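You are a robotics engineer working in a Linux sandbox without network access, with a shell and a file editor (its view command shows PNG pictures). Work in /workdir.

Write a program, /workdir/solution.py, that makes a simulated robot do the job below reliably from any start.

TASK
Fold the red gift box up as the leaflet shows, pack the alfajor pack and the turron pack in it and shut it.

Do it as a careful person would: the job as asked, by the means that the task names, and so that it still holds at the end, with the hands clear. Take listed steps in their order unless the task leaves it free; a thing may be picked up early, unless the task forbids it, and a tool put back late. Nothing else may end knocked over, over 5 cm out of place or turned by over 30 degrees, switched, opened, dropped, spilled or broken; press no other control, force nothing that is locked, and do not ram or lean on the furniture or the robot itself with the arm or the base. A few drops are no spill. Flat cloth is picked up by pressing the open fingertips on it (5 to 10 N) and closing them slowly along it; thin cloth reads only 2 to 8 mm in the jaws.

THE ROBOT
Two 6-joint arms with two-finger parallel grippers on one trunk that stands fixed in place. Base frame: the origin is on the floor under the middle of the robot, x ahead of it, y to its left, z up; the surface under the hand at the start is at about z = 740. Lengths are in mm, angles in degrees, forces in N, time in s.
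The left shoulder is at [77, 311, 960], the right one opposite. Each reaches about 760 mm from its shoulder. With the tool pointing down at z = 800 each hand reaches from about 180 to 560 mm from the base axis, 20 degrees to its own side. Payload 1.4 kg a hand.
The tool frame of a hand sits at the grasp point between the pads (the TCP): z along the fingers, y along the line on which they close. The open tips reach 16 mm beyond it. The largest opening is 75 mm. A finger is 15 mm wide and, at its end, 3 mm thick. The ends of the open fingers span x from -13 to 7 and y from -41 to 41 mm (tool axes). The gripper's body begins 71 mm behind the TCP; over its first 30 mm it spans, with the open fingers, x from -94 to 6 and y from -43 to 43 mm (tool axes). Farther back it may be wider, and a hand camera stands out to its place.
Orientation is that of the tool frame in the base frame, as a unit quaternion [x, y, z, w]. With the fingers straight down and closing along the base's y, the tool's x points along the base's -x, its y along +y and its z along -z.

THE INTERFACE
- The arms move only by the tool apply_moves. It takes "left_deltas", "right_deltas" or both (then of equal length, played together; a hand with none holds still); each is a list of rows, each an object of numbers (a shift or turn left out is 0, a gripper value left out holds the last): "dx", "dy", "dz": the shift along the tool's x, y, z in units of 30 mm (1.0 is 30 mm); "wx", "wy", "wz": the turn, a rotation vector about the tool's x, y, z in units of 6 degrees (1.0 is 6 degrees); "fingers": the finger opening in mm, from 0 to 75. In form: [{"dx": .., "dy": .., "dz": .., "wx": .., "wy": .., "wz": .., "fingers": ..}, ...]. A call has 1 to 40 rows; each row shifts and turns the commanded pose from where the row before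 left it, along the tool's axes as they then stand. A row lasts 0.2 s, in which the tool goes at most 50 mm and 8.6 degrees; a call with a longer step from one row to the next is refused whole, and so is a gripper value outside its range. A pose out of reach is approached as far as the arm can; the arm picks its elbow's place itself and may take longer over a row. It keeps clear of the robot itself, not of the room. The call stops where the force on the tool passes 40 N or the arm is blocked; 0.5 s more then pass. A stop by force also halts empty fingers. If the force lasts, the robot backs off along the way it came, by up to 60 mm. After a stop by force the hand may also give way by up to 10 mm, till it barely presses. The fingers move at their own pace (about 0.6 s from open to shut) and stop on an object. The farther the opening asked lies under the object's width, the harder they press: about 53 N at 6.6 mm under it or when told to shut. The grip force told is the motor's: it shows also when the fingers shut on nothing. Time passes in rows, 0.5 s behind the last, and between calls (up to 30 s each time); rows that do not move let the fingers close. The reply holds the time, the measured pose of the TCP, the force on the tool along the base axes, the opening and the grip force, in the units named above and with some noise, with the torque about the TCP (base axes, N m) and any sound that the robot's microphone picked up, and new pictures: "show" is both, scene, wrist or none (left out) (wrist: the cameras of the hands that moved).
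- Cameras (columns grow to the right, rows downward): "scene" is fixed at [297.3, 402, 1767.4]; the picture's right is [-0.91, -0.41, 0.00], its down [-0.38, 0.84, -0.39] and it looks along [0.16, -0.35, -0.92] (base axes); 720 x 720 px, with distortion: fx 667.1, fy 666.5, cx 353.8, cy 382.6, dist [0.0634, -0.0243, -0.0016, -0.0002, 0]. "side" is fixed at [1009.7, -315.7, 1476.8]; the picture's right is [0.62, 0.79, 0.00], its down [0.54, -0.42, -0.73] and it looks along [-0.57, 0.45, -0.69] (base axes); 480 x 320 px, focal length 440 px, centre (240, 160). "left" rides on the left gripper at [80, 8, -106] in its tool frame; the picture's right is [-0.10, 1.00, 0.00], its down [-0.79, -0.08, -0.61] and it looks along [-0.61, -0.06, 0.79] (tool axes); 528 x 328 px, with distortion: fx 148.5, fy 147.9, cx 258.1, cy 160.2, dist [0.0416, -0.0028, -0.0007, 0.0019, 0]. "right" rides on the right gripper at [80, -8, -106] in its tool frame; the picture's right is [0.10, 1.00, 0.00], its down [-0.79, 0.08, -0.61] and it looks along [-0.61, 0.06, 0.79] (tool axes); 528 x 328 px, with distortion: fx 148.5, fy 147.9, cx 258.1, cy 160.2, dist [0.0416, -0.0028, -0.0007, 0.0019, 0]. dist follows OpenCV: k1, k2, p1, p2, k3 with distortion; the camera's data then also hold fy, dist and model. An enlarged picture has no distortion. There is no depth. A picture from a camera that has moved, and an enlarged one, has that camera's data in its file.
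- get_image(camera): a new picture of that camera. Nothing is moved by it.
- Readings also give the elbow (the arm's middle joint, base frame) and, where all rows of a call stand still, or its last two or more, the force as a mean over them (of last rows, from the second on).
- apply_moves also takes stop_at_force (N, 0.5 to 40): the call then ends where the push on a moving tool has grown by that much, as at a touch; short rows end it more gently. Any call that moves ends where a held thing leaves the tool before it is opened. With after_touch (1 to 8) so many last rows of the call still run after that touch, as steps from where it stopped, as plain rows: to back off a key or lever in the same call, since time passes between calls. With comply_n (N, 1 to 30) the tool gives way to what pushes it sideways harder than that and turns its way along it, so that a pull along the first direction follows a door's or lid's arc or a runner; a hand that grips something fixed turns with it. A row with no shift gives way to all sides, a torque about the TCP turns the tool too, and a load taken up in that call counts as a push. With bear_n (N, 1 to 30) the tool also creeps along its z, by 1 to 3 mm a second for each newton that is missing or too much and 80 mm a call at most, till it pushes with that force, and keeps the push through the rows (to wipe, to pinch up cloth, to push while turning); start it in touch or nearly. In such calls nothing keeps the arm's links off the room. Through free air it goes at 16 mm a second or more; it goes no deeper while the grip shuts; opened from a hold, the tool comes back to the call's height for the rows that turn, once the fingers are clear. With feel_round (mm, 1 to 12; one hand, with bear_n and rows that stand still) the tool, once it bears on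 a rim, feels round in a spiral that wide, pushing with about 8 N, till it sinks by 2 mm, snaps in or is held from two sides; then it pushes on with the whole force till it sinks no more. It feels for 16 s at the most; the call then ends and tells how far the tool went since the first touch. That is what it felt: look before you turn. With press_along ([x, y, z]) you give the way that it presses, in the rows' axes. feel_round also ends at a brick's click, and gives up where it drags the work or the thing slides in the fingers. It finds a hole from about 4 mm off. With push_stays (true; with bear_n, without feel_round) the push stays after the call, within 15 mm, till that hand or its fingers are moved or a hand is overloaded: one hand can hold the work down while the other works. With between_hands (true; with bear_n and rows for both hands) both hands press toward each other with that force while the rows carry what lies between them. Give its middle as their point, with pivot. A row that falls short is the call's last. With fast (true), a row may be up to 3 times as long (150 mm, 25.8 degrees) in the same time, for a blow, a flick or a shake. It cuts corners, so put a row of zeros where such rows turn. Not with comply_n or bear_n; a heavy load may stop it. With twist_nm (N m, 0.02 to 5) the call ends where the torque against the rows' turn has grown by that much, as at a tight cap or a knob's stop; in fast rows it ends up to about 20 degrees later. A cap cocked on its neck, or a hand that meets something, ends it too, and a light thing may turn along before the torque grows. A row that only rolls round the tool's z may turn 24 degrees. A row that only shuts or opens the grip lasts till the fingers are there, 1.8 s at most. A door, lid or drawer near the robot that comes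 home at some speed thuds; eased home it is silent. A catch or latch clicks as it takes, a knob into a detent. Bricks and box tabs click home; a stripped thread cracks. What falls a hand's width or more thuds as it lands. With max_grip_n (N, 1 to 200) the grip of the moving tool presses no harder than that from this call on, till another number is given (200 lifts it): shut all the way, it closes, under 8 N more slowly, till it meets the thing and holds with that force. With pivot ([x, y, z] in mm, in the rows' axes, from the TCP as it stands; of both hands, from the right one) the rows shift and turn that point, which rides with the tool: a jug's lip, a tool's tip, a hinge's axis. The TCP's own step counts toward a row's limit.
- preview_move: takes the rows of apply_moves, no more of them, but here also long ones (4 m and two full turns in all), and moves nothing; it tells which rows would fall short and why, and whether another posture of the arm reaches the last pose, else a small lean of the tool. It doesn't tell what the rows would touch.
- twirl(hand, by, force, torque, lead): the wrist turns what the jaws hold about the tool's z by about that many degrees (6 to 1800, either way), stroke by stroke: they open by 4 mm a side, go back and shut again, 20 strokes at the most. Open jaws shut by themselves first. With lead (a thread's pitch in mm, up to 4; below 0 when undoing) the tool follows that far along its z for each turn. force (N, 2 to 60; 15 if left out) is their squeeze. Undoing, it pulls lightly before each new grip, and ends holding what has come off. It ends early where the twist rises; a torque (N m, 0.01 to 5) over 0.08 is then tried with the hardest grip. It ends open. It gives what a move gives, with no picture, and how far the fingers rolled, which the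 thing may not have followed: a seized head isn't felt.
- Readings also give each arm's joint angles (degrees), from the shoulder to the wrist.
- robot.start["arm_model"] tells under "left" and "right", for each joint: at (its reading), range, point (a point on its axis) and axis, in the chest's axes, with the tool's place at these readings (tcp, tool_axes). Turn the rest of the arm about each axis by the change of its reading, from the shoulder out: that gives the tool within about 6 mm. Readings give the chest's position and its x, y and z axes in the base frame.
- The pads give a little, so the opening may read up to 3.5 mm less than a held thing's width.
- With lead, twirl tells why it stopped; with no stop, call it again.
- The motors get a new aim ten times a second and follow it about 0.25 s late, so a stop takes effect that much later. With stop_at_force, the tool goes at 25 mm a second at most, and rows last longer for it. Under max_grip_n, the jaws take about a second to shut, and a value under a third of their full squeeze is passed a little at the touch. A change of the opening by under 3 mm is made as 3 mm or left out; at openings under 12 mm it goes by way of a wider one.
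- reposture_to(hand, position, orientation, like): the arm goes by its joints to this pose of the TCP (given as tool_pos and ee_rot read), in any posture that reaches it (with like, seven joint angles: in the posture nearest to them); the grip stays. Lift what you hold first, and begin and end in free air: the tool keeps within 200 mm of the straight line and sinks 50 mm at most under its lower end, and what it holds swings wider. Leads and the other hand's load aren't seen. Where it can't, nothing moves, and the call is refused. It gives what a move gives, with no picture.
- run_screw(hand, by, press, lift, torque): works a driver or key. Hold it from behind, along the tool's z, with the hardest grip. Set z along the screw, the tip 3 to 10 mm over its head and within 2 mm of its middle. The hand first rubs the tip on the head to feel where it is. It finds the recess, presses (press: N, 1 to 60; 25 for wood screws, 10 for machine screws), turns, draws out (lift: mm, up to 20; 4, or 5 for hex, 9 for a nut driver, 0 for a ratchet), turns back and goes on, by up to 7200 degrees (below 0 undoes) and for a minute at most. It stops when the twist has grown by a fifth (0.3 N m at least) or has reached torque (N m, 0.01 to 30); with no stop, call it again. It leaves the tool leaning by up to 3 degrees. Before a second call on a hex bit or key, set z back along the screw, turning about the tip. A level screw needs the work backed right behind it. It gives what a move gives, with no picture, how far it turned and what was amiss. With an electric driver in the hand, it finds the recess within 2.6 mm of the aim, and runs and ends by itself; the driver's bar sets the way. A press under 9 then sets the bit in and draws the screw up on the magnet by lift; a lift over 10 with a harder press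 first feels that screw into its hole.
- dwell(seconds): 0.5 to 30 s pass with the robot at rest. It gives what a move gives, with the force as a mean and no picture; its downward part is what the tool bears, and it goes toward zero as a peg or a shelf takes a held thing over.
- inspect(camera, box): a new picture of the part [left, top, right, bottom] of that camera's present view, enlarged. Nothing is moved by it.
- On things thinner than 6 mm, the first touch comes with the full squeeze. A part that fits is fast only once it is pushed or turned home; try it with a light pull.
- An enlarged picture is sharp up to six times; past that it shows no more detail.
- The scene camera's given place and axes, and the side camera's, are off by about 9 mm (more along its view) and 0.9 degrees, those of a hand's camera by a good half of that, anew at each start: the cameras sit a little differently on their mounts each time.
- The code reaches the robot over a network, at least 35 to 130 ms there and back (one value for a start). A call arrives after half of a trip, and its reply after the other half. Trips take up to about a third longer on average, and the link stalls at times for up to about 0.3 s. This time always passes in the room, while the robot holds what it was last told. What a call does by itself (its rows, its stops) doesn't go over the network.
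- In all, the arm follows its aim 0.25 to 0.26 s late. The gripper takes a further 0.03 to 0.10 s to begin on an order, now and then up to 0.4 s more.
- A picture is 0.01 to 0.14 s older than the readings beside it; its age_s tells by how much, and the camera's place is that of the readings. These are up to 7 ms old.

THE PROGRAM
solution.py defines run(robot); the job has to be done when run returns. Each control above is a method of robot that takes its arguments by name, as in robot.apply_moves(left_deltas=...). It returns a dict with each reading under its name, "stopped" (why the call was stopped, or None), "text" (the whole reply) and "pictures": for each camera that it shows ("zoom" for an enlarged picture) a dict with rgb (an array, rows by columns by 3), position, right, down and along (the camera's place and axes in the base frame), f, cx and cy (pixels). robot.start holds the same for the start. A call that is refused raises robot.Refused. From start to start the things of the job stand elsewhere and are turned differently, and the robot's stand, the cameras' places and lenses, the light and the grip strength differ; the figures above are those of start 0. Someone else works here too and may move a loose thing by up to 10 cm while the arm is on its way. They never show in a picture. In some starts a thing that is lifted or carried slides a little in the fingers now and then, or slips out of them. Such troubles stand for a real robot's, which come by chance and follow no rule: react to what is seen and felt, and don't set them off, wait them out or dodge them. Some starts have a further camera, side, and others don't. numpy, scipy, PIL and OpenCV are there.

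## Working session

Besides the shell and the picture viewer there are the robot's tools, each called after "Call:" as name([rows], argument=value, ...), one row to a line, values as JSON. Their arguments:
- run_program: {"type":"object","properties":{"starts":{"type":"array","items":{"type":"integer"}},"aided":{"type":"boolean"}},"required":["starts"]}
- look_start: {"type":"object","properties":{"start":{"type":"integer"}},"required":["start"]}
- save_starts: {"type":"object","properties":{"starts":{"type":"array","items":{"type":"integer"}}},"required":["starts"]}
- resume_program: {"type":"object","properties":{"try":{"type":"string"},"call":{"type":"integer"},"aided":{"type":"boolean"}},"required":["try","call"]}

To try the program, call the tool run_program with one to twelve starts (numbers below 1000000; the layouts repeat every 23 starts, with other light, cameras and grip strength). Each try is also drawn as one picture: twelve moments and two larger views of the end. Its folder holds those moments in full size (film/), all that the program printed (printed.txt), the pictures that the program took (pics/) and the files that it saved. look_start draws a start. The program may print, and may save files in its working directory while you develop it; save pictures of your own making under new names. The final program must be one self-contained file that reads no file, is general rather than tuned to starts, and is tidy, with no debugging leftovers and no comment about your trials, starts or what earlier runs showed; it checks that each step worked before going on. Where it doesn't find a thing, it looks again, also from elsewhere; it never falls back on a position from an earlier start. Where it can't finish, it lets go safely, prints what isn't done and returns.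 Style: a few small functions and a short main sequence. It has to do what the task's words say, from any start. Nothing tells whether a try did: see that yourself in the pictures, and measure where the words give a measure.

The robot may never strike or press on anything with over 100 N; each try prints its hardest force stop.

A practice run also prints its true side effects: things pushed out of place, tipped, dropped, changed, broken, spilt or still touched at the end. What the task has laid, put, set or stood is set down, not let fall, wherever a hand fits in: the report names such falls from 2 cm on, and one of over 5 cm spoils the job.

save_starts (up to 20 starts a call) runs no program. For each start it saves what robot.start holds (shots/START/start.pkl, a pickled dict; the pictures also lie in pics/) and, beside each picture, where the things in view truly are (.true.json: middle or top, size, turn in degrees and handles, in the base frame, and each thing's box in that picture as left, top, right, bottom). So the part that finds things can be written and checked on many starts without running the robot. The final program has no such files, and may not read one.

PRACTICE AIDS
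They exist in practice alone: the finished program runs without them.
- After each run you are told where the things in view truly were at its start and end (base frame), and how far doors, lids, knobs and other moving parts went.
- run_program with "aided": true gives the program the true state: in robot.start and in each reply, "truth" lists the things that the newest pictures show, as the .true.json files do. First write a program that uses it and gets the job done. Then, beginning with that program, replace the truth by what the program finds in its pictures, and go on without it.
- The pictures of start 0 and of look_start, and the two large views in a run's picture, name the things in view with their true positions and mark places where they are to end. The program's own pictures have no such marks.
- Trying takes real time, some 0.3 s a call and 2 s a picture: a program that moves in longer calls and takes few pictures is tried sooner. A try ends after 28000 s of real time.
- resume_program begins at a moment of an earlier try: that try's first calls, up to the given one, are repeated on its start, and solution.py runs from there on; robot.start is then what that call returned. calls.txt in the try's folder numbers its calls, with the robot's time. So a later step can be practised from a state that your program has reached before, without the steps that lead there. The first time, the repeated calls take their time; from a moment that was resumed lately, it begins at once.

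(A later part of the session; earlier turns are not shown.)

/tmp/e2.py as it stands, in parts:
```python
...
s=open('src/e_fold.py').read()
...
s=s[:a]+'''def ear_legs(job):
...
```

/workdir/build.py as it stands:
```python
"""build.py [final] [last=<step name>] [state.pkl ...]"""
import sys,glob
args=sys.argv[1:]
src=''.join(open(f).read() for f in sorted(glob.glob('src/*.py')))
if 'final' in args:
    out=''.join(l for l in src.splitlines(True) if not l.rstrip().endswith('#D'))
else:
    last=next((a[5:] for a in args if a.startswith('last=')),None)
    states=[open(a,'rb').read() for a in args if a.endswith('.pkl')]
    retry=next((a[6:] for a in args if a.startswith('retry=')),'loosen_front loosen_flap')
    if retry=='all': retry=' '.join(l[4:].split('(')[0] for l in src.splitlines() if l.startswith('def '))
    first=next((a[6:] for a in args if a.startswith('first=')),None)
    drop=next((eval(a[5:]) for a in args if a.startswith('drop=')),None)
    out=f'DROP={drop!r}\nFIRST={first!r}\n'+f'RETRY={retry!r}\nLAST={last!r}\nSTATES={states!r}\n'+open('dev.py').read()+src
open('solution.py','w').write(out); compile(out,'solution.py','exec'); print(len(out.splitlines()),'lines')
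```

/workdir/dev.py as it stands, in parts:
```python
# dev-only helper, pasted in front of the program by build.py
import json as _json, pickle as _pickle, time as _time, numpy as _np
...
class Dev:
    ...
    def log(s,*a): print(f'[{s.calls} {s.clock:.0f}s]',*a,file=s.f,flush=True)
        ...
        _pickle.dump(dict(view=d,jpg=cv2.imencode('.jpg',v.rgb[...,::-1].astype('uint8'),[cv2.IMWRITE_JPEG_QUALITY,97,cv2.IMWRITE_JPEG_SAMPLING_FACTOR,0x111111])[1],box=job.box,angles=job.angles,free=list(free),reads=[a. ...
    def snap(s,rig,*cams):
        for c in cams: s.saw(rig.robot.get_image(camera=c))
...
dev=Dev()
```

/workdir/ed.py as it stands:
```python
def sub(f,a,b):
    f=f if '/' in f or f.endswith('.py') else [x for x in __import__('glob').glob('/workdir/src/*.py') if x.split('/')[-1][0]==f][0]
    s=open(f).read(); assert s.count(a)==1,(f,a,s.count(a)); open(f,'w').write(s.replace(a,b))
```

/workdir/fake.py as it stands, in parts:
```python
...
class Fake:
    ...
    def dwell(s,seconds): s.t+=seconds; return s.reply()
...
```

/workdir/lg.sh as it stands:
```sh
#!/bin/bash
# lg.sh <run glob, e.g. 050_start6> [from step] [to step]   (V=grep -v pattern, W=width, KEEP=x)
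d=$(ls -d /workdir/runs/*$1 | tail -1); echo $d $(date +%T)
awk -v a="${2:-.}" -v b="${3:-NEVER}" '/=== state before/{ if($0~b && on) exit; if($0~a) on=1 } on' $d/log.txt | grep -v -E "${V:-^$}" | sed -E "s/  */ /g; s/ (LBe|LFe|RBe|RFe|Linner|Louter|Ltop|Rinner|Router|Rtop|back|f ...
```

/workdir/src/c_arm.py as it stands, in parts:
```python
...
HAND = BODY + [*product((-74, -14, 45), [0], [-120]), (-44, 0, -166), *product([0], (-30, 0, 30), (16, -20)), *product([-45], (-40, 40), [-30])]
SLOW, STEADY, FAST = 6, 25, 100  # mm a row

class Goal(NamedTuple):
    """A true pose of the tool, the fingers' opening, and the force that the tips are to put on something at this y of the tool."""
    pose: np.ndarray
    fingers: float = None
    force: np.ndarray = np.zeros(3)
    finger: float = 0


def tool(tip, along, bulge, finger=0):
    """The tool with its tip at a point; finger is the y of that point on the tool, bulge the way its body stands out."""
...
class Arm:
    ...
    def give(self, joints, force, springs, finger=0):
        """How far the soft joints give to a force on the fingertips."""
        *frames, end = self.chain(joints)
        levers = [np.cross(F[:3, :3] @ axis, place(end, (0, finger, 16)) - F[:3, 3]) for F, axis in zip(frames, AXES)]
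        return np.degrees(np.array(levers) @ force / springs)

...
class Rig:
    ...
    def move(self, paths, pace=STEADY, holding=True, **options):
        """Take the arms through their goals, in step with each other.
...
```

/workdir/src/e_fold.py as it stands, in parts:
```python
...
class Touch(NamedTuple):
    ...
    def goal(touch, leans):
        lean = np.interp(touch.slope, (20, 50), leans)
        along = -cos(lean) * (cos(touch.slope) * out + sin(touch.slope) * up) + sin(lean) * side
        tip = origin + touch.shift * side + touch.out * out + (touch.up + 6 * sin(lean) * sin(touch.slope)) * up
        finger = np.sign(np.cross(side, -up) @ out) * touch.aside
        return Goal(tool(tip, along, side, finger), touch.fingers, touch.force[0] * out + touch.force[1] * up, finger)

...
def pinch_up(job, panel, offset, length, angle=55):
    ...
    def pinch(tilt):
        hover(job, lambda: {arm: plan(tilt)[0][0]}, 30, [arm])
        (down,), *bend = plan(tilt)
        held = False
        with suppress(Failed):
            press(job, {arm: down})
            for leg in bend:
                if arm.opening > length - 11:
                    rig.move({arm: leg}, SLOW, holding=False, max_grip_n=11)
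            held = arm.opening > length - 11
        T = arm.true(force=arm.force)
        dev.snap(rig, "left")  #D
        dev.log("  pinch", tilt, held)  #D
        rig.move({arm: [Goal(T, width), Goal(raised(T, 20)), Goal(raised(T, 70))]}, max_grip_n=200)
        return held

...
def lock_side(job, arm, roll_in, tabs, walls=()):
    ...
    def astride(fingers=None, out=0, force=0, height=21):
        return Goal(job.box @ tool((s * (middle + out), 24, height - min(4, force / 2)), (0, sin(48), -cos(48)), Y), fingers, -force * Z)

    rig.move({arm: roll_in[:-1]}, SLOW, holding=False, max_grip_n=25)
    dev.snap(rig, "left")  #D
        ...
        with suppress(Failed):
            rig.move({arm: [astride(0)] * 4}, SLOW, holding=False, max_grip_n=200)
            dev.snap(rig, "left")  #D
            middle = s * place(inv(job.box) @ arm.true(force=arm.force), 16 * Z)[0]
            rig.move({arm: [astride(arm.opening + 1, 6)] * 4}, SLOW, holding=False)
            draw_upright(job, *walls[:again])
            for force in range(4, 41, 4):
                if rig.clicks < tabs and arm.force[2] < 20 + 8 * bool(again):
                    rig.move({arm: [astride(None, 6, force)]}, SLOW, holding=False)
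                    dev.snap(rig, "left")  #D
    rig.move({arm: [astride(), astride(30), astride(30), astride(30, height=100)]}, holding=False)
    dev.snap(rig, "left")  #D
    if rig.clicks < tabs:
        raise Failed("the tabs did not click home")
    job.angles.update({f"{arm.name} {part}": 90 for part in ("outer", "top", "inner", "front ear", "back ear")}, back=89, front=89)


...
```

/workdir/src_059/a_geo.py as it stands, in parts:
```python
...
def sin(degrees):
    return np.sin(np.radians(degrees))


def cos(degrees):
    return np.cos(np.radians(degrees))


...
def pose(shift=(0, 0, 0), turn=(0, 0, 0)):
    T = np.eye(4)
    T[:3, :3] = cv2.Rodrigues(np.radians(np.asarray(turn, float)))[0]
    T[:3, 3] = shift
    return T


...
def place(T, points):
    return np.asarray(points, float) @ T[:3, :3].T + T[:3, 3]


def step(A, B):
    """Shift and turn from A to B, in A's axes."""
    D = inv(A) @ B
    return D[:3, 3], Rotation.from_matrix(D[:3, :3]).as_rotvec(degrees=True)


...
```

Call:
resume_program(try="058_start97", call=197, aided=true)

```text
start 97: the program ran to its end; ended at 467 s after 108 calls; force stops 0; side effects: sweet box left back ear is still touched; picture: runs/066_start97/film.png
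truly, at the start (base frame, mm): red gift box middle [436.0, 165.0, 741.0], turned -73.0 degrees; alfajor pack middle [379.0, -212.0, 758.0], turned -73.0 degrees; red gift box inside top [439.0, 166.0, 743.0], turned -73.0 degrees; turron pack middle [464.0, -186.0, 758.0], turned -73.0 degrees; red gift box front wall middle [348.0, 139.0, 741.0], turned to 0.0 degrees (shut 90.0, open 0.0); red gift box right front ear middle [382.0, 28.0, 741.0], turned to -0.0 degrees (shut 90.0, open 0.0); red gift box left front ear middle [316.0, 251.0, 741.0], turned to -0.0 degrees (shut 90.0, open 0.0); red gift box right outer wall middle [471.0, 44.0, 741.0], turned to -0.0 degrees (shut 90.0, open 0.0); red gift box left outer wall middle [400.0, 286.0, 741.0], turned to -0.0 degrees (shut 90.0, open 0.0); red gift box right wall top middle [482.0, 10.0, 741.0], turned to 0.0 degrees (shut 90.0, open 0.0); red gift box left wall top middle [389.0, 320.0, 741.0], turned to 0.0 degrees (shut 90.0, open 0.0); red gift box back wall middle [523.0, 191.0, 741.0], turned to -0.0 degrees (shut 90.0, open 0.0); red gift box right inner wall middle [492.0, -24.0, 741.0], turned to 0.0 degrees (shut 90.0, open 0.0); red gift box left inner wall middle [379.0, 354.0, 741.0], turned to 0.0 degrees (shut 90.0, open 0.0); red gift box right back ear middle [555.0, 79.0, 741.0], turned to 0.0 degrees (shut 90.0, open 0.0); red gift box left back ear middle [489.0, 302.0, 741.0], turned to 0.0 degrees (shut 90.0, open 0.0)
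truly, at the end (base frame, mm): red gift box middle [423.0, 137.0, 742.0], turned -86.0 degrees; alfajor pack middle [379.0, -212.0, 758.0], turned -73.0 degrees; red gift box inside top [427.0, 137.0, 743.0], turned -86.0 degrees; turron pack middle [464.0, -177.0, 758.0], turned -73.0 degrees; red gift box right wall top middle [429.0, 47.0, 807.0], turned to 89.0 degrees (shut 90.0, open 0.0); red gift box right lid wing middle [488.0, 36.0, 864.0], turned to -1.1 degrees (shut 90.0, open 0.0); red gift box left back ear middle [448.0, 235.0, 772.0], turned to 76.4 degrees (shut 90.0, open 0.0); red gift box right inner wall middle [429.0, 51.0, 775.0], turned to 90.4 degrees (shut 90.0, open 0.0); red gift box left lid wing middle [471.0, 247.0, 865.0], turned to -0.1 degrees (shut 90.0, open 0.0); red gift box right outer wall middle [430.0, 44.0, 774.0], turned to 89.7 degrees (shut 90.0, open 0.0); red gift box right back ear middle [461.0, 50.0, 772.0], turned to 89.5 degrees (shut 90.0, open 0.0); red gift box left front ear middle [383.0, 230.0, 772.0], turned to 78.4 degrees (shut 90.0, open 0.0); red gift box back wall middle [481.0, 142.0, 774.0], turned to 91.2 degrees (shut 90.0, open 0.0); red gift box lid middle [479.0, 141.0, 864.0], turned to -0.4 degrees (shut 90.0, open 0.0); red gift box right front ear middle [397.0, 45.0, 772.0], turned to 89.5 degrees (shut 90.0, open 0.0); red gift box left outer wall middle [413.0, 263.0, 742.0], turned to 0.5 degrees (shut 90.0, open 0.0)
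truly, parts that move: red gift box front wall turns from 90 (shut) to 0 (open) degrees: 0 at the start, 0 to 92.3 on the way, 91.2 at the end; red gift box right front ear turns from 90 (shut) to 0 (open) degrees: -0 at the start, -0 to 110.3 on the way, 89.5 at the end; red gift box left front ear turns from 90 (shut) to 0 (open) degrees: -0 at the start, -0 to 84 on the way, 78.4 at the end; red gift box right outer wall turns from 90 (shut) to 0 (open) degrees: -0 at the start, -0 to 95.7 on the way, 89.7 at the end; red gift box left outer wall turns from 90 (shut) to 0 (open) degrees: -0 at the start, -0 to 0.5 on the way, 0.5 at the end; red gift box right wall top turns from 90 (shut) to 0 (open) degrees: 0 at the start, 0 to 90 on the way, 89 at the end; red gift box left wall top turns from 90 (shut) to 0 (open) degrees: 0 at the start, -0.3 to 0 on the way, -0.3 at the end; red gift box back wall turns from 90 (shut) to 0 (open) degrees: -0 at the start, -0 to 92.3 on the way, 91.2 at the end
Stopped while close_right_side: the tabs did not click home. Not done: close_right_side.
```

```bash
cd /workdir && KEEP=x V='L tip' ./lg.sh 066_start97 | sed -E 's/truth \([^)]*\)//; s/ (LBe|LFe|RBe|RFe|Linner|Louter|Ltop|lid|flap|Lwing|Rwing)=[-0-9]+//g' | tail -n +18
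```

```text
[220 370s] R tip [471.9 71. 807.1] off [0.6 1.9 0.6] F [-0.7 -0.8 4.1] w 47.3 g 1
[221 370s]  back=69 front=72 Rinner=26 Router=96 Rtop=52
[225 379s]  back=68 front=92 Rinner=32 Router=90 Rtop=54
[227 384s]  back=91 front=82 Rinner=32 Router=90 Rtop=56
[228 388s] R tip [470.8 66.6 760.9] off [-1. 2.1 -0.6] F [-0.2 -0.1 1.4] w 33.0 g 1
[229 388s]  back=91 front=83 Rinner=87 Router=90 Rtop=68
[230 390s] R tip [473.4 54.2 761.1] off [0.6 -0.3 0.1] F [0.5 0.7 0.7] w 8.4 g 60
[231 390s]  back=91 front=83 Rinner=112 Router=90 Rtop=68
[232 392s] R tip [473.8 54.1 762.2] off [0.2 5.9 1.2] F [0.1 2. 1.3] w 9.2 g 4
[233 393s] R tip [474.1 54.2 762.1] off [0.6 6.1 3.1] F [-3.5 0.4 8.1] w 9.2 g 4
[234 393s]  back=91 front=83 Rinner=112 Router=90 Rtop=68
[235 394s] R tip [475.3 56.7 763.9] off [1.7 8.5 6.9] F [-1.1 1.6 15.7] w 9.5 g 3
[236 394s]  back=91 front=83 Rinner=112 Router=90 Rtop=68
[237 395s] R tip [475.1 57.5 764.2] off [1.6 9.3 7.2] F [-0.4 3.4 19.6] w 9.5 g 4
[238 395s]  back=91 front=83 Rinner=111 Router=90 Rtop=69
[239 396s] R tip [473.8 55.6 762.2] off [0.3 7.4 5.2] F [-4.9 -3.3 26.7] w 9.5 g 5
[240 396s]  back=91 front=83 Rinner=110 Router=90 Rtop=70
[241 400s] R tip [472.6 54.3 761.1] off [-0.3 0.2 0.1] F [-0.7 -0.3 0.6] w 8.4 g 56
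[242 400s]  back=91 front=83 Rinner=110 Router=90 Rtop=70
[243 401s] R tip [473.2 53.9 761.7] off [-0.3 5.5 0.7] F [0. 2.4 -0.3] w 9.5 g 3
[244 403s] !! stopped in row 5 (right hand): the held thing left the tool; the commanded pose is now the measured one
[246 406s]  back=91 front=91 Rinner=112 Router=90 Rtop=68
[247 408s] !! stopped in row 3 (right hand): the held thing left the tool; the commanded pose is now the measured one
[247 408s] R tip [473.7 53.2 760.6] off [0.2 4.8 1.6] F [-0.4 0.1 0.5] w 9.5 g 3
[248 409s] R tip [474. 53.8 761.4] off [0.5 5.5 2.4] F [-0.8 -1. 7.5] w 9.5 g 3
[249 409s]  back=91 front=91 Rinner=112 Router=90 Rtop=68
[250 411s] !! stopped in row 3 (right hand): the held thing left the tool; the commanded pose is now the measured one
[250 411s] R tip [474.7 54.4 762.1] off [1.3 6. 5.1] F [0.3 0.1 1.5] w 9.8 g 4
[251 413s] R tip [475.9 56.8 763.3] off [2.4 8.4 6.3] F [-2. -0.6 17.5] w 9.5 g 4
[252 413s]  back=91 front=91 Rinner=112 Router=90 Rtop=68
[253 414s] R tip [476.5 56.9 763.7] off [3.1 8.6 6.7] F [-1.7 -1.3 22. ] w 9.8 g 4
[254 414s]  back=91 front=91 Rinner=111 Router=90 Rtop=69
[255 415s] R tip [475. 55.4 761.7] off [1.5 7. 4.7] F [-3. -2.9 25.8] w 9.8 g 4
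[256 415s]  back=91 front=91 Rinner=110 Router=90 Rtop=69
[257 416s] R tip [473.6 55.7 759.5] off [0.1 7.4 2.5] F [-1.3 0.4 26.9] w 9.8 g 4
[258 416s]  back=91 front=91 Rinner=110 Router=90 Rtop=69
[259 418s] R tip [473.4 57.3 758.5] off [-0.1 9. 1.5] F [3.1 4. 29.1] w 9.8 g 4
[260 418s]  back=91 front=91 Rinner=110 Router=90 Rtop=70
[261 422s] R tip [473. 55. 760.3] off [0.2 0.7 -0.7] F [0.1 -0.5 -0.3] w 8.4 g 58
[262 422s]  back=91 front=91 Rinner=109 Router=90 Rtop=71
[263 423s] R tip [474.4 52.9 761.8] off [1. 3.9 0.8] F [-0.2 -0.6 3.3] w 9.8 g 4
[264 425s] !! stopped in row 4 (right hand): the held thing left the tool; the commanded pose is now the measured one
[266 428s]  back=83 front=91 Rinner=112 Router=90 Rtop=68
[268 432s]  back=91 Rinner=112 Router=90 Rtop=68
[269 434s] R tip [474.6 53.4 762.2] off [1.2 4.4 3.2] F [-1. 0.3 7.2] w 9.5 g 3
[270 434s]  back=91 Rinner=112 Router=90 Rtop=68
[271 435s] R tip [474.7 54.7 762.6] off [1.3 5.7 5.6] F [-1.9 0.3 13.3] w 9.5 g 2
[272 435s]  back=91 Rinner=110 Router=90 Rtop=70
[273 436s] R tip [475.4 55.8 763.2] off [1.9 6.7 6.2] F [-1.8 0.3 19.2] w 9.5 g 2
[274 436s]  back=91 Rinner=108 Router=90 Rtop=72
[275 437s] R tip [474.5 54.8 761.7] off [1. 5.7 4.7] F [-2.7 0.2 21.4] w 9.5 g 3
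[276 437s]  back=91 Rinner=105 Router=90 Rtop=76
[277 438s] R tip [473.4 54.1 759.9] off [-0. 5.1 2.9] F [-1.8 1. 24.1] w 9.5 g 2
[278 438s]  back=91 Rinner=100 Router=90 Rtop=80
[279 440s] R tip [473. 53.3 756.6] off [-0.5 4.3 -0.4] F [0.1 1.3 26. ] w 9.5 g 3
[280 440s]  back=91 front=88 Rinner=100 Router=90 Rtop=81
[281 441s] R tip [472.2 53.6 755. ] off [-1.2 4.6 -2. ] F [-4. 2.8 29.9] w 9.5 g 2
[282 441s]  back=91 front=88 Rinner=99 Router=90 Rtop=81
[283 445s] R tip [473.2 53.4 760.4] off [0.4 -1.6 -0.6] F [-0.4 -1.2 -0.8] w 8.7 g 60
[284 445s]  back=91 front=88 Rinner=98 Router=90 Rtop=83
[285 447s] R tip [472.5 50.8 761. ] off [-1.1 3.4 -0. ] F [0.2 1.8 -1.6] w 9.5 g 3
[287 451s]  back=91 front=91 Rinner=99 Router=90 Rtop=82
[289 456s]  back=91 Rinner=99 Router=90 Rtop=82
[290 457s] R tip [472.6 49.3 759.3] off [-1. 1.9 0.3] F [-1.5 0.1 5. ] w 9.8 g 4
[291 457s]  back=91 Rinner=99 Router=90 Rtop=82
[292 458s] R tip [474. 50.5 760.7] off [0.4 3.1 3.7] F [-2.4 -1. 14.6] w 9.5 g 3
[293 458s]  back=91 Rinner=99 Router=90 Rtop=82
[294 460s] R tip [474.1 52.6 761.6] off [0.5 5.2 4.6] F [-3.1 -1.5 21.9] w 9.5 g 3
[295 460s]  back=91 Rinner=96 Router=90 Rtop=84
[296 461s] R tip [473.6 52.2 760.5] off [0. 4.8 3.5] F [-3.6 -1. 24.8] w 9.5 g 2
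[297 461s]  back=91 Rinner=91 Router=90 Rtop=90
[298 462s] R tip [472.4 51.3 759.2] off [-1.2 3.9 2.2] F [-1.2 0.7 27.1] w 9.5 g 2
[299 462s]  back=91 Rinner=90 Router=90 Rtop=90
[300 463s] R tip [471.4 51.1 755.7] off [-2.2 3.8 -1.3] F [1. 3.5 27. ] w 9.5 g 2
[301 463s]  back=91 Rinner=90 Router=90 Rtop=90
[302 464s] R tip [470. 49.6 753.3] off [-3.6 2.2 -3.7] F [-2.1 0.5 30. ] w 9.5 g 2
[303 464s]  back=91 Rinner=90 Router=90 Rtop=90
[304 467s] R tip [472. 52.6 836.5] off [-0.9 -0.7 -3.5] F [1.1 0.3 0.1] w 29.7 g 0
[305 467s]  back=91 Rinner=90 Router=90 Rtop=89
[305 467s] FAILED close_right_side the tabs did not click home
```

```bash
cd /workdir && sed -n '78,84p' runs/066_start97/calls.txt | cut -c1-200; wc -l runs/066_start97/calls.txt; head -3 runs/066_start97/calls.txt | cut -c1-200; cat > solution.py <<'EOF'
import time
def run(robot):
    print('start', [l for l in robot.start['text'].split('\n') if 'heard' in l])
    time.sleep(4)
    r=robot.dwell(seconds=0.5); print('dwell', [l for l in r['text'].split('\n') if 'heard' in l], r['right_contact_force'])
    r=robot.get_image(camera='left'); print(r['text'][:300]); print({x['name']:x.get('now') for x in r['truth'] if 'right' in x['name']})
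EOF
```

```text
78 103.4 s apply_moves
79 106.2 s apply_moves
80 107.8 s apply_moves
81 108.0 s get_image
82 110.6 s apply_moves
83 110.7 s get_image
84 112.5 s apply_moves
305 runs/066_start97/calls.txt
1 0.1 s get_image
2 2.3 s apply_moves
3 2.4 s get_image
```

Call:
resume_program(try="066_start97", call=277, aided=true)

```text
start 97: the program ran to its end; ended at 444 s after 2 calls; force stops 0; side effects: sweet box right side is still touched; sweet box right inner is still touched; sweet box left back ear is still touched; sweet box right roll is still touched; picture: runs/067_start97/film.png
truly, at the start (base frame, mm): red gift box middle [436.0, 165.0, 741.0], turned -73.0 degrees; alfajor pack middle [379.0, -212.0, 758.0], turned -73.0 degrees; red gift box inside top [439.0, 166.0, 743.0], turned -73.0 degrees; turron pack middle [464.0, -186.0, 758.0], turned -73.0 degrees; red gift box front wall middle [348.0, 139.0, 741.0], turned to 0.0 degrees (shut 90.0, open 0.0); red gift box right front ear middle [382.0, 28.0, 741.0], turned to -0.0 degrees (shut 90.0, open 0.0); red gift box left front ear middle [316.0, 251.0, 741.0], turned to -0.0 degrees (shut 90.0, open 0.0); red gift box right outer wall middle [471.0, 44.0, 741.0], turned to -0.0 degrees (shut 90.0, open 0.0); red gift box left outer wall middle [400.0, 286.0, 741.0], turned to -0.0 degrees (shut 90.0, open 0.0); red gift box right wall top middle [482.0, 10.0, 741.0], turned to 0.0 degrees (shut 90.0, open 0.0); red gift box left wall top middle [389.0, 320.0, 741.0], turned to 0.0 degrees (shut 90.0, open 0.0); red gift box back wall middle [523.0, 191.0, 741.0], turned to -0.0 degrees (shut 90.0, open 0.0); red gift box right inner wall middle [492.0, -24.0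, 741.0], turned to 0.0 degrees (shut 90.0, open 0.0); red gift box left inner wall middle [379.0, 354.0, 741.0], turned to 0.0 degrees (shut 90.0, open 0.0); red gift box right back ear middle [555.0, 79.0, 741.0], turned to 0.0 degrees (shut 90.0, open 0.0); red gift box left back ear middle [489.0, 302.0, 741.0], turned to 0.0 degrees (shut 90.0, open 0.0)
truly, at the end (base frame, mm): red gift box middle [423.0, 140.0, 741.0], turned -86.0 degrees; alfajor pack middle [379.0, -212.0, 758.0], turned -73.0 degrees; red gift box inside top [427.0, 140.0, 743.0], turned -86.0 degrees; turron pack middle [464.0, -177.0, 758.0], turned -73.0 degrees; red gift box right outer wall middle [429.0, 47.0, 774.0], turned to 89.7 degrees (shut 90.0, open 0.0); red gift box right inner wall middle [429.0, 53.0, 776.0], turned to 99.4 degrees (shut 90.0, open 0.0); red gift box right back ear middle [461.0, 52.0, 772.0], turned to 89.5 degrees (shut 90.0, open 0.0); red gift box right wall top middle [429.0, 50.0, 807.0], turned to 81.0 degrees (shut 90.0, open 0.0); red gift box right front ear middle [395.0, 48.0, 774.0], turned to 89.5 degrees (shut 90.0, open 0.0); red gift box left back ear middle [449.0, 236.0, 772.0], turned to 81.4 degrees (shut 90.0, open 0.0); red gift box left front ear middle [383.0, 233.0, 774.0], turned to 78.4 degrees (shut 90.0, open 0.0); red gift box left lid wing middle [473.0, 250.0, 865.0], turned to 0.2 degrees (shut 90.0, open 0.0); red gift box back wall middle [482.0, 144.0, 774.0], turned to 91.2 degrees (shut 90.0, open 0.0); red gift box lid middle [480.0, 144.0, 864.0], turned to -0.2 degrees (shut 90.0, open 0.0); red gift box front wall middle [363.0, 136.0, 774.0], turned to 87.6 degrees (shut 90.0, open 0.0); red gift box right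 lid wing middle [487.0, 38.0, 864.0], turned to -1.2 degrees (shut 90.0, open 0.0)
truly, parts that move: red gift box front wall turns from 90 (shut) to 0 (open) degrees: 0 at the start, 0 to 92.3 on the way, 87.6 at the end; red gift box right front ear turns from 90 (shut) to 0 (open) degrees: -0 at the start, -0 to 110.3 on the way, 89.5 at the end; red gift box left front ear turns from 90 (shut) to 0 (open) degrees: -0 at the start, -0 to 81.6 on the way, 78.4 at the end; red gift box right outer wall turns from 90 (shut) to 0 (open) degrees: -0 at the start, -0 to 95.7 on the way, 89.7 at the end; red gift box left outer wall turns from 90 (shut) to 0 (open) degrees: -0 at the start, -0 to 0.5 on the way, 0.1 at the end; red gift box right wall top turns from 90 (shut) to 0 (open) degrees: 0 at the start, 0 to 81 on the way, 81 at the end; red gift box left wall top turns from 90 (shut) to 0 (open) degrees: 0 at the start, -0.3 to 0 on the way, -0.3 at the end; red gift box back wall turns from 90 (shut) to 0 (open) degrees: -0 at the start, -0 to 92.3 on the way, 91.2 at the end
start []
dwell ['heard: click, click'] [-0.6, 0.9, 23.6]
taken
{'red gift box right outer wall': 89.7, 'red gift box right inner wall': 99.4, 'red gift box right back ear': 89.5, 'red gift box right wall top': 81.0, 'red gift box right front ear': 89.5, 'red gift box right lid wing': -1.2}
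```

```bash
cd /workdir && cat ed.py; grep -n "finger\b" src/*.py | grep -v '"""' | cut -c1-170; grep -n "\.finger\b" *.py | head
```

```text
def sub(f,a,b):
    f=f if '/' in f or f.endswith('.py') else [x for x in __import__('glob').glob('/workdir/src/*.py') if x.split('/')[-1][0]==f][0]
    s=open(f).read(); assert s.count(a)==1,(f,a,s.count(a)); open(f,'w').write(s.replace(a,b))
src/c_arm.py:21:    finger: float = 0
src/c_arm.py:24:def tool(tip, along, bulge, finger=0):
src/c_arm.py:30:    return T @ pose((-1, -finger, -16))
src/c_arm.py:92:    def give(self, joints, force, springs, finger=0):
src/c_arm.py:95:        levers = [np.cross(F[:3, :3] @ axis, place(end, (0, finger, 16)) - F[:3, 3]) for F, axis in zip(frames, AXES)]
src/c_arm.py:109:        return joints if np.isnan(joints).any() else joints - self.errors[:6] + self.give(joints, goal.force, SPRINGS, goal.finger)
src/c_arm.py:122:            shift, turn = step(goal.pose @ pose(16 * Z), self.placed(joints - self.give(joints, goal.force, SPRINGS, goal.finger)) @ pose(16 * Z))
src/e_fold.py:34:        finger = np.sign(np.cross(side, -up) @ out) * touch.aside
src/e_fold.py:35:        return Goal(tool(tip, along, side, finger), touch.fingers, touch.force[0] * out + touch.force[1] * up, finger)
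src/e_fold.py:331:            raise Failed(f"the finger missed the {wall} wall's ear")
```

```bash
cd /workdir && cat > /tmp/e.py <<'EOF'
from ed import sub
sub('c','''and the force that the tips are to put on something at this y of the tool."""''','''and the force that the hand is to put on something with this point of the tool."""''')
sub('c','    finger: float = 0\n','    point: tuple = TIP\n')
sub('c','SLOW, STEADY, FAST =','TIP, PALM = (0, 0, 16), (7, 0, -65)\nSLOW, STEADY, FAST =')
sub('c','def give(self, joints, force, springs, finger=0):\n        """How far the soft joints give to a force on the fingertips."""','def give(self, joints, force, springs, point=TIP):\n        """How far the soft joints give to a force on this point of the tool."""')
sub('c','place(end, (0, finger, 16))','place(end, point)')
sub('c','SPRINGS, goal.finger)\n','SPRINGS, goal.point)\n')
sub('c','SPRINGS, goal.finger)) @ pose(16 * Z))','SPRINGS, goal.point)) @ pose(TIP))')
sub('c','step(goal.pose @ pose(16 * Z), ','step(goal.pose @ pose(TIP), ')
sub('e','touch.force[1] * up, finger)','touch.force[1] * up, TIP + finger * Y)')
sub('e','Y), fingers, -force * Z)\n\n    rig.move({arm: roll_in','Y), fingers, -force * Z, PALM)\n\n    rig.move({arm: roll_in')
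sub('e','''astride(None, 6, force)]}, SLOW, holding=False)
                    dev.snap(rig, "left")  #D''','''astride(None, 6, force)]}, SLOW, holding=False)
                    dev.lock(rig, arm)  #D''')
sub('e','''max_grip_n=200)
            dev.snap(rig, "left")  #D''','''max_grip_n=200)
            dev.lock(rig, arm)  #D''')
sub('dev.py','    def snap(s,rig,*cams):','''    def lock(s,rig,arm):
        if not LOCKLOG: return
        t={x['name'].replace('red gift box ',''):x.get('now') for x in rig.robot.get_image(camera='left').get('truth') or []}
        o,tp,i=(t.get(arm.name+k,_np.nan) for k in(' outer wall',' wall top',' inner wall'))
        a=_np.radians(_np.cumsum([o-90,tp,i])); L=_np.array([65.1,6.8,62.9])
        s.log(f"      lock {o} {tp} {i} u {L@_np.sin(a):.2f} z {1.5+L@_np.cos(a):.2f} walls {t.get('front wall')} {t.get('back wall')}")
        if tp>79.6: rig.clicks=max(rig.clicks,2+2*(arm is rig.left))
    def snap(s,rig,*cams):''')
sub('build.py',"out=f'DROP=","out=f'LOCKLOG={\"locklog\" in args}\\n'+f'DROP=")
EOF
PYTHONPATH=. python3 /tmp/e.py; sed -i 's/16 \* Z/TIP/g' src/d_job.py src/e_fold.py src/f_pack.py; grep -n "TIP" src/*.py | cut -c1-150; python3 build.py runs/058_start97/state_close_right_side.pkl last=close_right_side locklog
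```

```text
src/c_arm.py:13:TIP, PALM = (0, 0, 16), (7, 0, -65)
src/c_arm.py:22:    point: tuple = TIP
src/c_arm.py:93:    def give(self, joints, force, springs, point=TIP):
src/c_arm.py:123:            shift, turn = step(goal.pose @ pose(TIP), self.placed(joints - self.give(joints, goal.force, SPRINGS, goal.point)) @ pose
src/d_job.py:160:        high = (place(arm.true(force=arm.force), TIP) - place(path[-1].pose, TIP))[2]
src/e_fold.py:35:        return Goal(tool(tip, along, side, finger), touch.fingers, touch.force[0] * out + touch.force[1] * up, TIP + finger * Y)
src/e_fold.py:358:            middle = s * place(inv(job.box) @ arm.true(force=arm.force), TIP)[0]
src/f_pack.py:62:    high = place(inv(top) @ arm.true(force=arm.force), TIP)[2] + 14.5
1709 lines
```

Call:
resume_program(try="058_start97", call=197, aided=true)

```text
start 97: the program ran to its end; ended at 471 s after 106 calls; force stops 0; side effects: none; picture: runs/068_start97/film.png
truly, at the start (base frame, mm): red gift box middle [436.0, 165.0, 741.0], turned -73.0 degrees; alfajor pack middle [379.0, -212.0, 758.0], turned -73.0 degrees; red gift box inside top [439.0, 166.0, 743.0], turned -73.0 degrees; turron pack middle [464.0, -186.0, 758.0], turned -73.0 degrees; red gift box front wall middle [348.0, 139.0, 741.0], turned to 0.0 degrees (shut 90.0, open 0.0); red gift box right front ear middle [382.0, 28.0, 741.0], turned to -0.0 degrees (shut 90.0, open 0.0); red gift box left front ear middle [316.0, 251.0, 741.0], turned to -0.0 degrees (shut 90.0, open 0.0); red gift box right outer wall middle [471.0, 44.0, 741.0], turned to -0.0 degrees (shut 90.0, open 0.0); red gift box left outer wall middle [400.0, 286.0, 741.0], turned to -0.0 degrees (shut 90.0, open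 0.0); red gift box right wall top middle [482.0, 10.0, 741.0], turned to 0.0 degrees (shut 90.0, open 0.0); red gift box left wall top middle [389.0, 320.0, 741.0], turned to 0.0 degrees (shut 90.0, open 0.0); red gift box back wall middle [523.0, 191.0, 741.0], turned to -0.0 degrees (shut 90.0, open 0.0); red gift box right inner wall middle [492.0, -24.0, 741.0], turned to 0.0 degrees (shut 90.0, open 0.0); red gift box left inner wall middle [379.0, 354.0, 741.0], turned to 0.0 degrees (shut 90.0, open 0.0); red gift box right back ear middle [555.0, 79.0, 741.0], turned to 0.0 degrees (shut 90.0, open 0.0); red gift box left back ear middle [489.0, 302.0, 741.0], turned to 0.0 degrees (shut 90.0, open 0.0)
truly, at the end (base frame, mm): red gift box middle [426.0, 139.0, 741.0], turned -88.0 degrees; alfajor pack middle [379.0, -212.0, 758.0], turned -73.0 degrees; red gift box inside top [430.0, 139.0, 743.0], turned -88.0 degrees; turron pack middle [464.0, -177.0, 758.0], turned -73.0 degrees; red gift box left lid wing middle [479.0, 247.0, 865.0], turned to 0.2 degrees (shut 90.0, open 0.0); red gift box left front ear middle [388.0, 233.0, 774.0], turned to 77.6 degrees (shut 90.0, open 0.0); red gift box tuck flap middle [482.0, 140.0, 950.0], turned to -1.3 degrees (shut 90.0, open 0.0); red gift box left back ear middle [456.0, 236.0, 772.0], turned to 76.7 degrees (shut 90.0, open 0.0); red gift box lid middle [483.0, 141.0, 864.0], turned to -0.0 degrees (shut 90.0, open 0.0); red gift box left outer wall middle [422.0, 265.0, 742.0], turned to 0.1 degrees (shut 90.0, open 0.0); red gift box left wall top middle [421.0, 300.0, 742.0], turned to -0.2 degrees (shut 90.0, open 0.0); red gift box left inner wall middle [420.0, 336.0, 742.0], turned to 0.3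 degrees (shut 90.0, open 0.0); red gift box front wall middle [366.0, 137.0, 774.0], turned to 87.6 degrees (shut 90.0, open 0.0); red gift box back wall middle [485.0, 141.0, 774.0], turned to 91.2 degrees (shut 90.0, open 0.0); red gift box right wall top middle [429.0, 48.0, 807.0], turned to 79.5 degrees (shut 90.0, open 0.0); red gift box right lid wing middle [487.0, 34.0, 864.0], turned to -1.4 degrees (shut 90.0, open 0.0)
truly, parts that move: red gift box front wall turns from 90 (shut) to 0 (open) degrees: 0 at the start, 0 to 92.3 on the way, 87.6 at the end; red gift box right front ear turns from 90 (shut) to 0 (open) degrees: -0 at the start, -0 to 111.4 on the way, 89.5 at the end; red gift box left front ear turns from 90 (shut) to 0 (open) degrees: -0 at the start, -0 to 84 on the way, 77.6 at the end; red gift box right outer wall turns from 90 (shut) to 0 (open) degrees: -0 at the start, -0 to 96 on the way, 89.7 at the end; red gift box left outer wall turns from 90 (shut) to 0 (open) degrees: -0 at the start, -0 to 0.5 on the way, 0.1 at the end; red gift box right wall top turns from 90 (shut) to 0 (open) degrees: 0 at the start, 0 to 80.1 on the way, 79.5 at the end; red gift box left wall top turns from 90 (shut) to 0 (open) degrees: 0 at the start, -0.3 to 0 on the way, -0.2 at the end; red gift box back wall turns from 90 (shut) to 0 (open) degrees: -0 at the start, -0 to 92.3 on the way, 91.2 at the end
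```

```bash
cd /workdir && KEEP=x V='L tip' ./lg.sh 068_start97 | sed -E 's/truth \([^)]*\)//; s/ (LBe|LFe|RBe|RFe|Linner|Louter|Ltop|lid|flap|Lwing|Rwing)=[-0-9]+//g' | tail -n +22 | sed -E 's/R tip \[[^]]*\]//' | cut -c1-130
```

```text
[228 387s]  off [-1.4 2.4 0.2] F [0.4 0.2 2. ] w 32.8 g 1
[229 387s]  back=91 front=83 Rinner=88 Router=90 Rtop=67
[230 389s]  off [0.1 -1.3 -0. ] F [-0.4 -1.4 0.1] w 8.4 g 41
[231 389s] lock 90.1 67.7 112.3 u 6.30 z 6.27 walls 82.7 91.3
[232 391s]  off [0.2 6.7 1. ] F [1.1 2.3 0.1] w 9.5 g 2
[233 392s]  off [0.9 7.4 3.8] F [-1.1 1.6 7.7] w 9.5 g 3
[234 392s] lock 90.0 67.9 112.0 u 6.41 z 6.26 walls 82.7 91.3
[235 393s]  off [1.8 9. 6.9] F [-3. 1. 16.] w 9.5 g 3
[236 393s] lock 90.0 68.2 111.6 u 6.53 z 6.23 walls 82.7 91.3
[237 394s]  off [2. 9.8 7.5] F [-1.2 3.4 16.6] w 9.5 g 1
[238 394s] lock 90.0 68.9 111.0 u 6.45 z 6.15 walls 82.7 91.3
[239 396s]  off [1.9 8.7 6.4] F [-3.4 -1.5 21.7] w 9.8 g 4
[240 396s] lock 90.0 69.6 110.2 u 6.59 z 6.07 walls 82.8 91.3
[241 398s]  off [1.1 0.8 1.3] F [0.8 1.7 -0.3] w 8.4 g 56
[242 398s] lock 89.9 70.0 110.1 u 6.27 z 6.04 walls 82.9 91.3
[243 400s]  off [-0.5 6.2 1.9] F [0.3 2.9 -0.3] w 9.5 g 3
[244 402s] !! stopped in row 5 (right hand): the held thing left the tool; the commanded pose is now the measured one
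[246 405s]  back=91 front=91 Rinner=112 Router=90 Rtop=68
[247 406s]  off [0.2 4.9 3.2] F [-2.7 -0.4 8.3] w 9.5 g 3
[248 406s] lock 90.1 67.7 112.2 u 6.41 z 6.27 walls 91.3 91.3
[249 408s]  off [1.3 6.6 6.6] F [-3.4 -0.3 16.5] w 9.5 g 2
[250 408s] lock 90.1 68.0 111.9 u 6.42 z 6.24 walls 91.3 91.3
[251 409s]  off [2. 6.8 7. ] F [-2.6 -0.6 20.3] w 9.5 g 2
[252 409s] lock 90.0 68.5 111.3 u 6.55 z 6.19 walls 91.3 91.3
[253 410s]  off [0.9 6.2 6.1] F [-6.4 -2.3 22.4] w 9.8 g 4
[254 410s] lock 90.0 68.9 110.9 u 6.56 z 6.15 walls 91.3 91.3
[255 411s]  off [1.7 6.7 6.8] F [-5.6 -3. 27.9] w 9.8 g 4
[256 411s] lock 90.0 69.3 110.4 u 6.69 z 6.10 walls 91.3 91.3
[257 412s]  off [-0.3 4.5 1.9] F [-5.7 -3.1 27.8] w 9.8 g 4
[258 412s] lock 90.0 69.6 110.2 u 6.59 z 6.07 walls 91.3 91.3
[259 414s]  off [-1.9 2.5 -1.2] F [-6.1 -4.3 30.2] w 9.8 g 5
[260 414s] lock 89.9 69.9 110.0 u 6.49 z 6.05 walls 91.3 91.3
[261 417s]  off [0.6 -1.3 0.8] F [-1.4 -1.6 1.2] w 8.4 g 60
[262 417s] lock 90.0 69.4 110.7 u 6.26 z 6.09 walls 91.3 91.3
[263 419s]  off [-0.1 5.9 0.4] F [0.4 2.4 -1. ] w 9.5 g 4
[265 423s]  back=83 front=91 Rinner=114 Router=90 Rtop=66
[267 427s]  back=91 Rinner=114 Router=90 Rtop=66
[268 429s]  off [0.9 4.4 3.4] F [-1.9 -0.8 8.8] w 9.5 g 3
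[269 429s] lock 90.1 66.8 113.1 u 6.37 z 6.37 walls None 91.3
[270 430s]  off [1.6 5. 5.8] F [-3.1 -1.6 15.6] w 9.5 g 4
[271 430s] lock 90.1 68.1 111.9 u 6.32 z 6.23 walls None 91.3
[272 431s]  off [1.4 4.5 5.2] F [-5.6 -3.9 19.2] w 9.5 g 4
[273 431s] lock 90.0 68.9 111.1 u 6.34 z 6.15 walls None 91.3
[274 432s]  off [2.2 5.7 6.1] F [-6.1 -3.6 24.6] w 9.5 g 4
[275 432s] lock 90.0 69.5 110.5 u 6.37 z 6.08 walls None 91.3
[276 433s]  off [2.3 5.3 6.7] F [-4.4 -3.6 26.8] w 9.5 g 5
[277 433s] lock 90.0 70.1 110.0 u 6.28 z 6.01 walls None 91.3
[278 436s] !! stopped in row 2 (right hand): the held thing left the tool; the commanded pose is now the measured one
[278 436s]  off [4.6 6.8 6.9] F [0.4 -0.6 8.3] w 9.5 g 4
[279 437s] !! stopped in row 1 (right hand): the held thing left the tool; the commanded pose is now the measured one
[279 437s]  off [3.6 7.5 6.4] F [-0.9 0. 2.7] w 9.5 g 4
[280 438s] !! stopped in row 4 (right hand): the held thing left the tool; the commanded pose is now the measured one
[280 438s]  off [5. 7.4 6.3] F [0.3 -0.2 1.2] w 9.5 g 4
[281 440s] !! stopped in row 4 (right hand): the held thing left the tool; the commanded pose is now the measured one
[281 440s]  off [5.5 8.7 6.8] F [-1.7 0.2 4.2] w 9.5 g 4
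[282 443s]  off [4.6 8.8 4.2] F [-0.2 0.4 26.2] w 9.5 g 4
[283 443s] lock 89.9 70.1 109.9 u 6.39 z 6.03 walls 82.8 91.3
[284 444s]  off [3.7 8.6 1.8] F [1.7 1.4 26.1] w 9.5 g 4
[285 444s] lock 89.9 70.5 109.6 u 6.29 z 5.98 walls 82.9 91.3
[286 445s]  off [4.2 8.3 1.8] F [1.1 1.3 29.1] w 9.5 g 4
[287 445s] lock 89.9 70.7 109.3 u 6.41 z 5.96 walls 82.9 91.3
[288 449s]  off [3.6 1.7 2.4] F [0.6 0. 1. ] w 8.7 g 60
[289 449s] lock 89.8 77.7 102.7 u 6.19 z 5.17 walls 83.4 91.1
[290 451s]  off [0.6 2.9 -0.6] F [-0.5 0.3 1.3] w 9.8 g 5
[292 455s]  back=84 front=91 Rinner=104 Router=90 Rtop=76
[294 459s]  back=91 front=84 Rinner=104 Router=90 Rtop=76
[295 460s]  off [1. 3.4 1.8] F [-1.6 -0.6 8.5] w 9.8 g 5
[296 460s] lock 89.8 76.1 104.1 u 6.37 z 5.36 walls 84.0 91.0
[297 461s] !! heard: click, click
[297 461s]  off [1.6 5.4 5.1] F [-1.8 0.1 14.5] w 9.8 g 5
[298 461s] lock 89.8 80.1 100.2 u 6.36 z 4.89 walls 84.1 91.0
[299 464s]  off [-3. -2.8 -5.1] F [-1. 0. -0.9] w 30.0 g 0
[300 464s]  back=91 Rinner=100 Router=90 Rtop=80
[303 471s]  off [2.3 -1.8 4.3] F [0.6 0.1 0.3] w 30.0 g 0
[303 471s] === state before end call 303
```

```bash
cd /workdir && cat > /tmp/e.py <<'EOF'
from ed import sub
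sub('e','astride(arm.opening + 1, 6)','astride(12.5, 7)')
sub('e','astride(None, 6, force)','astride(None, 7, force)')
EOF
PYTHONPATH=. python3 /tmp/e.py; python3 build.py runs/058_start97/state_close_right_side.pkl last=close_right_side locklog; cat > lk.sh <<'EOF'
#!/bin/bash
# lk.sh run : the lock part of a log, one line per pass
awk '/lock/{on=1} on' $(ls -d runs/*$1|tail -1)/log.txt | grep -E "lock|R tip|click|stopped|FAILED|state" | sed -E 's/^\[[0-9]+ [0-9]+s\] *//; s/R tip.*F \[/F[/; s/ +/ /g; s/lock [0-9.]+ ([0-9.]+) [0-9.]+/top \1/; s/ z [0-9.]+//; s/!! stopped.*held.*/SLIP/' | tr '\n' ' ' | sed 's/F\[/\nF[/g' | head -${2:-40}
EOF
chmod +x lk.sh
```

```text
1709 lines
```

Call:
resume_program(try="058_start97", call=197, aided=true)

```text
start 97: the program ran to its end; ended at 459 s after 104 calls; force stops 0; side effects: sweet box left back ear is still touched; picture: runs/069_start97/film.png
truly, at the start (base frame, mm): red gift box middle [436.0, 165.0, 741.0], turned -73.0 degrees; alfajor pack middle [379.0, -212.0, 758.0], turned -73.0 degrees; red gift box inside top [439.0, 166.0, 743.0], turned -73.0 degrees; turron pack middle [464.0, -186.0, 758.0], turned -73.0 degrees; red gift box front wall middle [348.0, 139.0, 741.0], turned to 0.0 degrees (shut 90.0, open 0.0); red gift box right front ear middle [382.0, 28.0, 741.0], turned to -0.0 degrees (shut 90.0, open 0.0); red gift box left front ear middle [316.0, 251.0, 741.0], turned to -0.0 degrees (shut 90.0, open 0.0); red gift box right outer wall middle [471.0, 44.0, 741.0], turned to -0.0 degrees (shut 90.0, open 0.0); red gift box left outer wall middle [400.0, 286.0, 741.0], turned to -0.0 degrees (shut 90.0, open 0.0); red gift box right wall top middle [482.0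, 10.0, 741.0], turned to 0.0 degrees (shut 90.0, open 0.0); red gift box left wall top middle [389.0, 320.0, 741.0], turned to 0.0 degrees (shut 90.0, open 0.0); red gift box back wall middle [523.0, 191.0, 741.0], turned to -0.0 degrees (shut 90.0, open 0.0); red gift box right inner wall middle [492.0, -24.0, 741.0], turned to 0.0 degrees (shut 90.0, open 0.0); red gift box left inner wall middle [379.0, 354.0, 741.0], turned to 0.0 degrees (shut 90.0, open 0.0); red gift box right back ear middle [555.0, 79.0, 741.0], turned to 0.0 degrees (shut 90.0, open 0.0); red gift box left back ear middle [489.0, 302.0, 741.0], turned to 0.0 degrees (shut 90.0, open 0.0)
truly, at the end (base frame, mm): red gift box middle [421.0, 136.0, 741.0], turned -86.0 degrees; alfajor pack middle [379.0, -212.0, 758.0], turned -73.0 degrees; red gift box inside top [425.0, 136.0, 743.0], turned -86.0 degrees; turron pack middle [464.0, -177.0, 758.0], turned -73.0 degrees; red gift box right wall top middle [428.0, 41.0, 809.0], turned to 49.0 degrees (shut 90.0, open 0.0); red gift box right lid wing middle [485.0, 34.0, 864.0], turned to -2.4 degrees (shut 90.0, open 0.0); red gift box left back ear middle [446.0, 232.0, 772.0], turned to 80.7 degrees (shut 90.0, open 0.0); red gift box right inner wall middle [425.0, 70.0, 794.0], turned to 76.9 degrees (shut 90.0, open 0.0); red gift box left lid wing middle [469.0, 245.0, 864.0], turned to 0.2 degrees (shut 90.0, open 0.0); red gift box right outer wall middle [428.0, 40.0, 774.0], turned to 86.2 degrees (shut 90.0, open 0.0); red gift box left front ear middle [374.0, 228.0, 777.0], turned to 78.4 degrees (shut 90.0, open 0.0); red gift box right back ear middle [459.0, 48.0, 772.0], turned to 89.4 degrees (shut 90.0, open 0.0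); red gift box back wall middle [479.0, 140.0, 774.0], turned to 91.5 degrees (shut 90.0, open 0.0); red gift box lid middle [477.0, 140.0, 864.0], turned to -0.3 degrees (shut 90.0, open 0.0); red gift box right front ear middle [388.0, 42.0, 777.0], turned to 88.6 degrees (shut 90.0, open 0.0); red gift box left outer wall middle [411.0, 261.0, 742.0], turned to 0.3 degrees (shut 90.0, open 0.0)
truly, parts that move: red gift box front wall turns from 90 (shut) to 0 (open) degrees: 0 at the start, 0 to 92.3 on the way, 91.3 at the end; red gift box right front ear turns from 90 (shut) to 0 (open) degrees: -0 at the start, -0 to 110.7 on the way, 88.6 at the end; red gift box left front ear turns from 90 (shut) to 0 (open) degrees: -0 at the start, -0 to 87.1 on the way, 78.4 at the end; red gift box right outer wall turns from 90 (shut) to 0 (open) degrees: -0 at the start, -0 to 95.8 on the way, 86.2 at the end; red gift box left outer wall turns from 90 (shut) to 0 (open) degrees: -0 at the start, -0 to 0.4 on the way, 0.3 at the end; red gift box right wall top turns from 90 (shut) to 0 (open) degrees: 0 at the start, 0 to 70.9 on the way, 49 at the end; red gift box left wall top turns from 90 (shut) to 0 (open) degrees: 0 at the start, -0.3 to 0 on the way, -0.3 at the end; red gift box back wall turns from 90 (shut) to 0 (open) degrees: -0 at the start, -0 to 92.3 on the way, 91.5 at the end
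Stopped while close_right_side: the tabs did not click home. Not done: close_right_side.
```

```bash
cd /workdir && ./lk.sh 069_start97
```

```text
top 68.0 u 6.31 walls 82.7 91.3 
F[ 1.9 2.2 -1.2] w 12.3 g 1 
F[-0.5 1.4 4.3] w 12.3 g 0 top 67.6 u 9.57 walls 82.7 91.3 
F[-3.8 -1.8 11.3] w 12.9 g 3 top 69.3 u 10.19 walls 82.7 91.3 
F[-2.3 0.4 15. ] w 12.6 g 1 top 69.3 u 10.19 walls 82.8 91.3 
F[-6.2 -2.5 23.6] w 12.6 g 1 top 69.5 u 10.19 walls 82.8 91.3 
F[-0.2 0.9 -0.4] w 8.4 g 60 top 69.6 u 6.37 walls 82.8 91.2 
F[ 0.7 2.4 -0.7] w 12.6 g 1 
F[-1.4 -1.4 3.9] w 12.6 g 1 top 67.0 u 10.30 walls 91.3 82.6 
F[-4.2 -2.7 14.4] w 12.6 g 2 top 69.3 u 10.08 walls 91.3 82.7 
F[-4.3 -1.8 20.6] w 12.6 g 1 top 69.5 u 10.08 walls 91.3 82.8 
F[-5.2 -1.7 24. ] w 12.6 g 2 top 69.6 u 10.09 walls 91.3 82.8 
F[-5.1 -2.5 27.1] w 12.9 g 2 top 69.6 u 10.09 walls 91.3 82.8 
F[-5.5 -3.4 27.5] w 12.6 g 2 top 69.6 u 10.09 walls 91.3 82.8 
F[-4.1 -1.7 30.3] w 12.6 g 2 top 69.7 u 10.09 walls 91.3 82.8 
F[-1.4 -1.8 2.1] w 8.4 g 60 top 69.6 u 6.37 walls 91.3 82.9 
F[ 1.5 1.3 -1.2] w 12.6 g 1 
F[-1.9 1.2 6.4] w 12.6 g 1 top 66.7 u 10.29 walls None 91.3 
F[-3.6 0.8 12.9] w 12.6 g 1 top 69.2 u 10.40 walls None 91.3 
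F[-3.5 -1.2 18.6] w 12.6 g 1 top 69.5 u 10.41 walls None 91.3 
F[-5.3 -2.7 23.7] w 12.9 g 3 top 69.6 u 10.42 walls None 91.3 
F[-5.9 -3.1 26.9] w 12.9 g 2 top 69.6 u 10.42 walls None 91.3 
F[-5.7 -1.2 28. ] w 12.6 g 1 top 69.6 u 10.42 walls None 91.3 
F[-1. -3.1 0.8] w 8.4 g 60 top 70.9 u 6.34 walls None 91.2 
F[ 1.4 1.7 -0.7] w 12.6 g 1 
F[-0.6 0.6 7.5] w 12.6 g 1 top 66.2 u 10.37 walls None 91.3 
F[-2.1 -0.3 11.1] w 12.6 g 1 top 67.4 u 10.32 walls None 91.3 
F[-2.3 -0.6 16.1] w 12.6 g 1 top 69.4 u 10.41 walls None 91.3 
F[-5.4 -2.5 22.4] w 12.6 g 2 top 69.6 u 10.31 walls None 91.3 
F[-5.9 -1.7 27.5] w 12.6 g 2 top 69.6 u 10.31 walls None 91.3 
F[-5.7 -1.4 27.7] w 12.6 g 1 top 69.6 u 10.42 walls None 91.3 
F[-3.7 -1.9 29. ] w 12.6 g 2 top 69.6 u 10.42 walls None 91.3 
F[-0.3 0.6 -0.9] w 30.0 g 0 FAILED close_right_side the tabs did not click home 
```

```bash
cd /workdir && cat > /tmp/e.py <<'EOF'
from ed import sub
sub('e','astride(12.5, 7)','astride(arm.opening + 1, 3)')
sub('e','''                if rig.clicks < tabs and arm.force[2] < 20 + 8 * bool(again):
                    rig.move({arm: [astride(None, 7, force)]}, SLOW, holding=False)
''','''                if rig.clicks < tabs and arm.force[2] < 26:
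                    rig.move({arm: [astride(14 if arm.force[2] > 18 else None, 3, force)]}, SLOW, holding=False)
''')
EOF
PYTHONPATH=. python3 /tmp/e.py; python3 build.py runs/058_start97/state_close_right_side.pkl last=close_right_side locklog
```

```text
1709 lines
```

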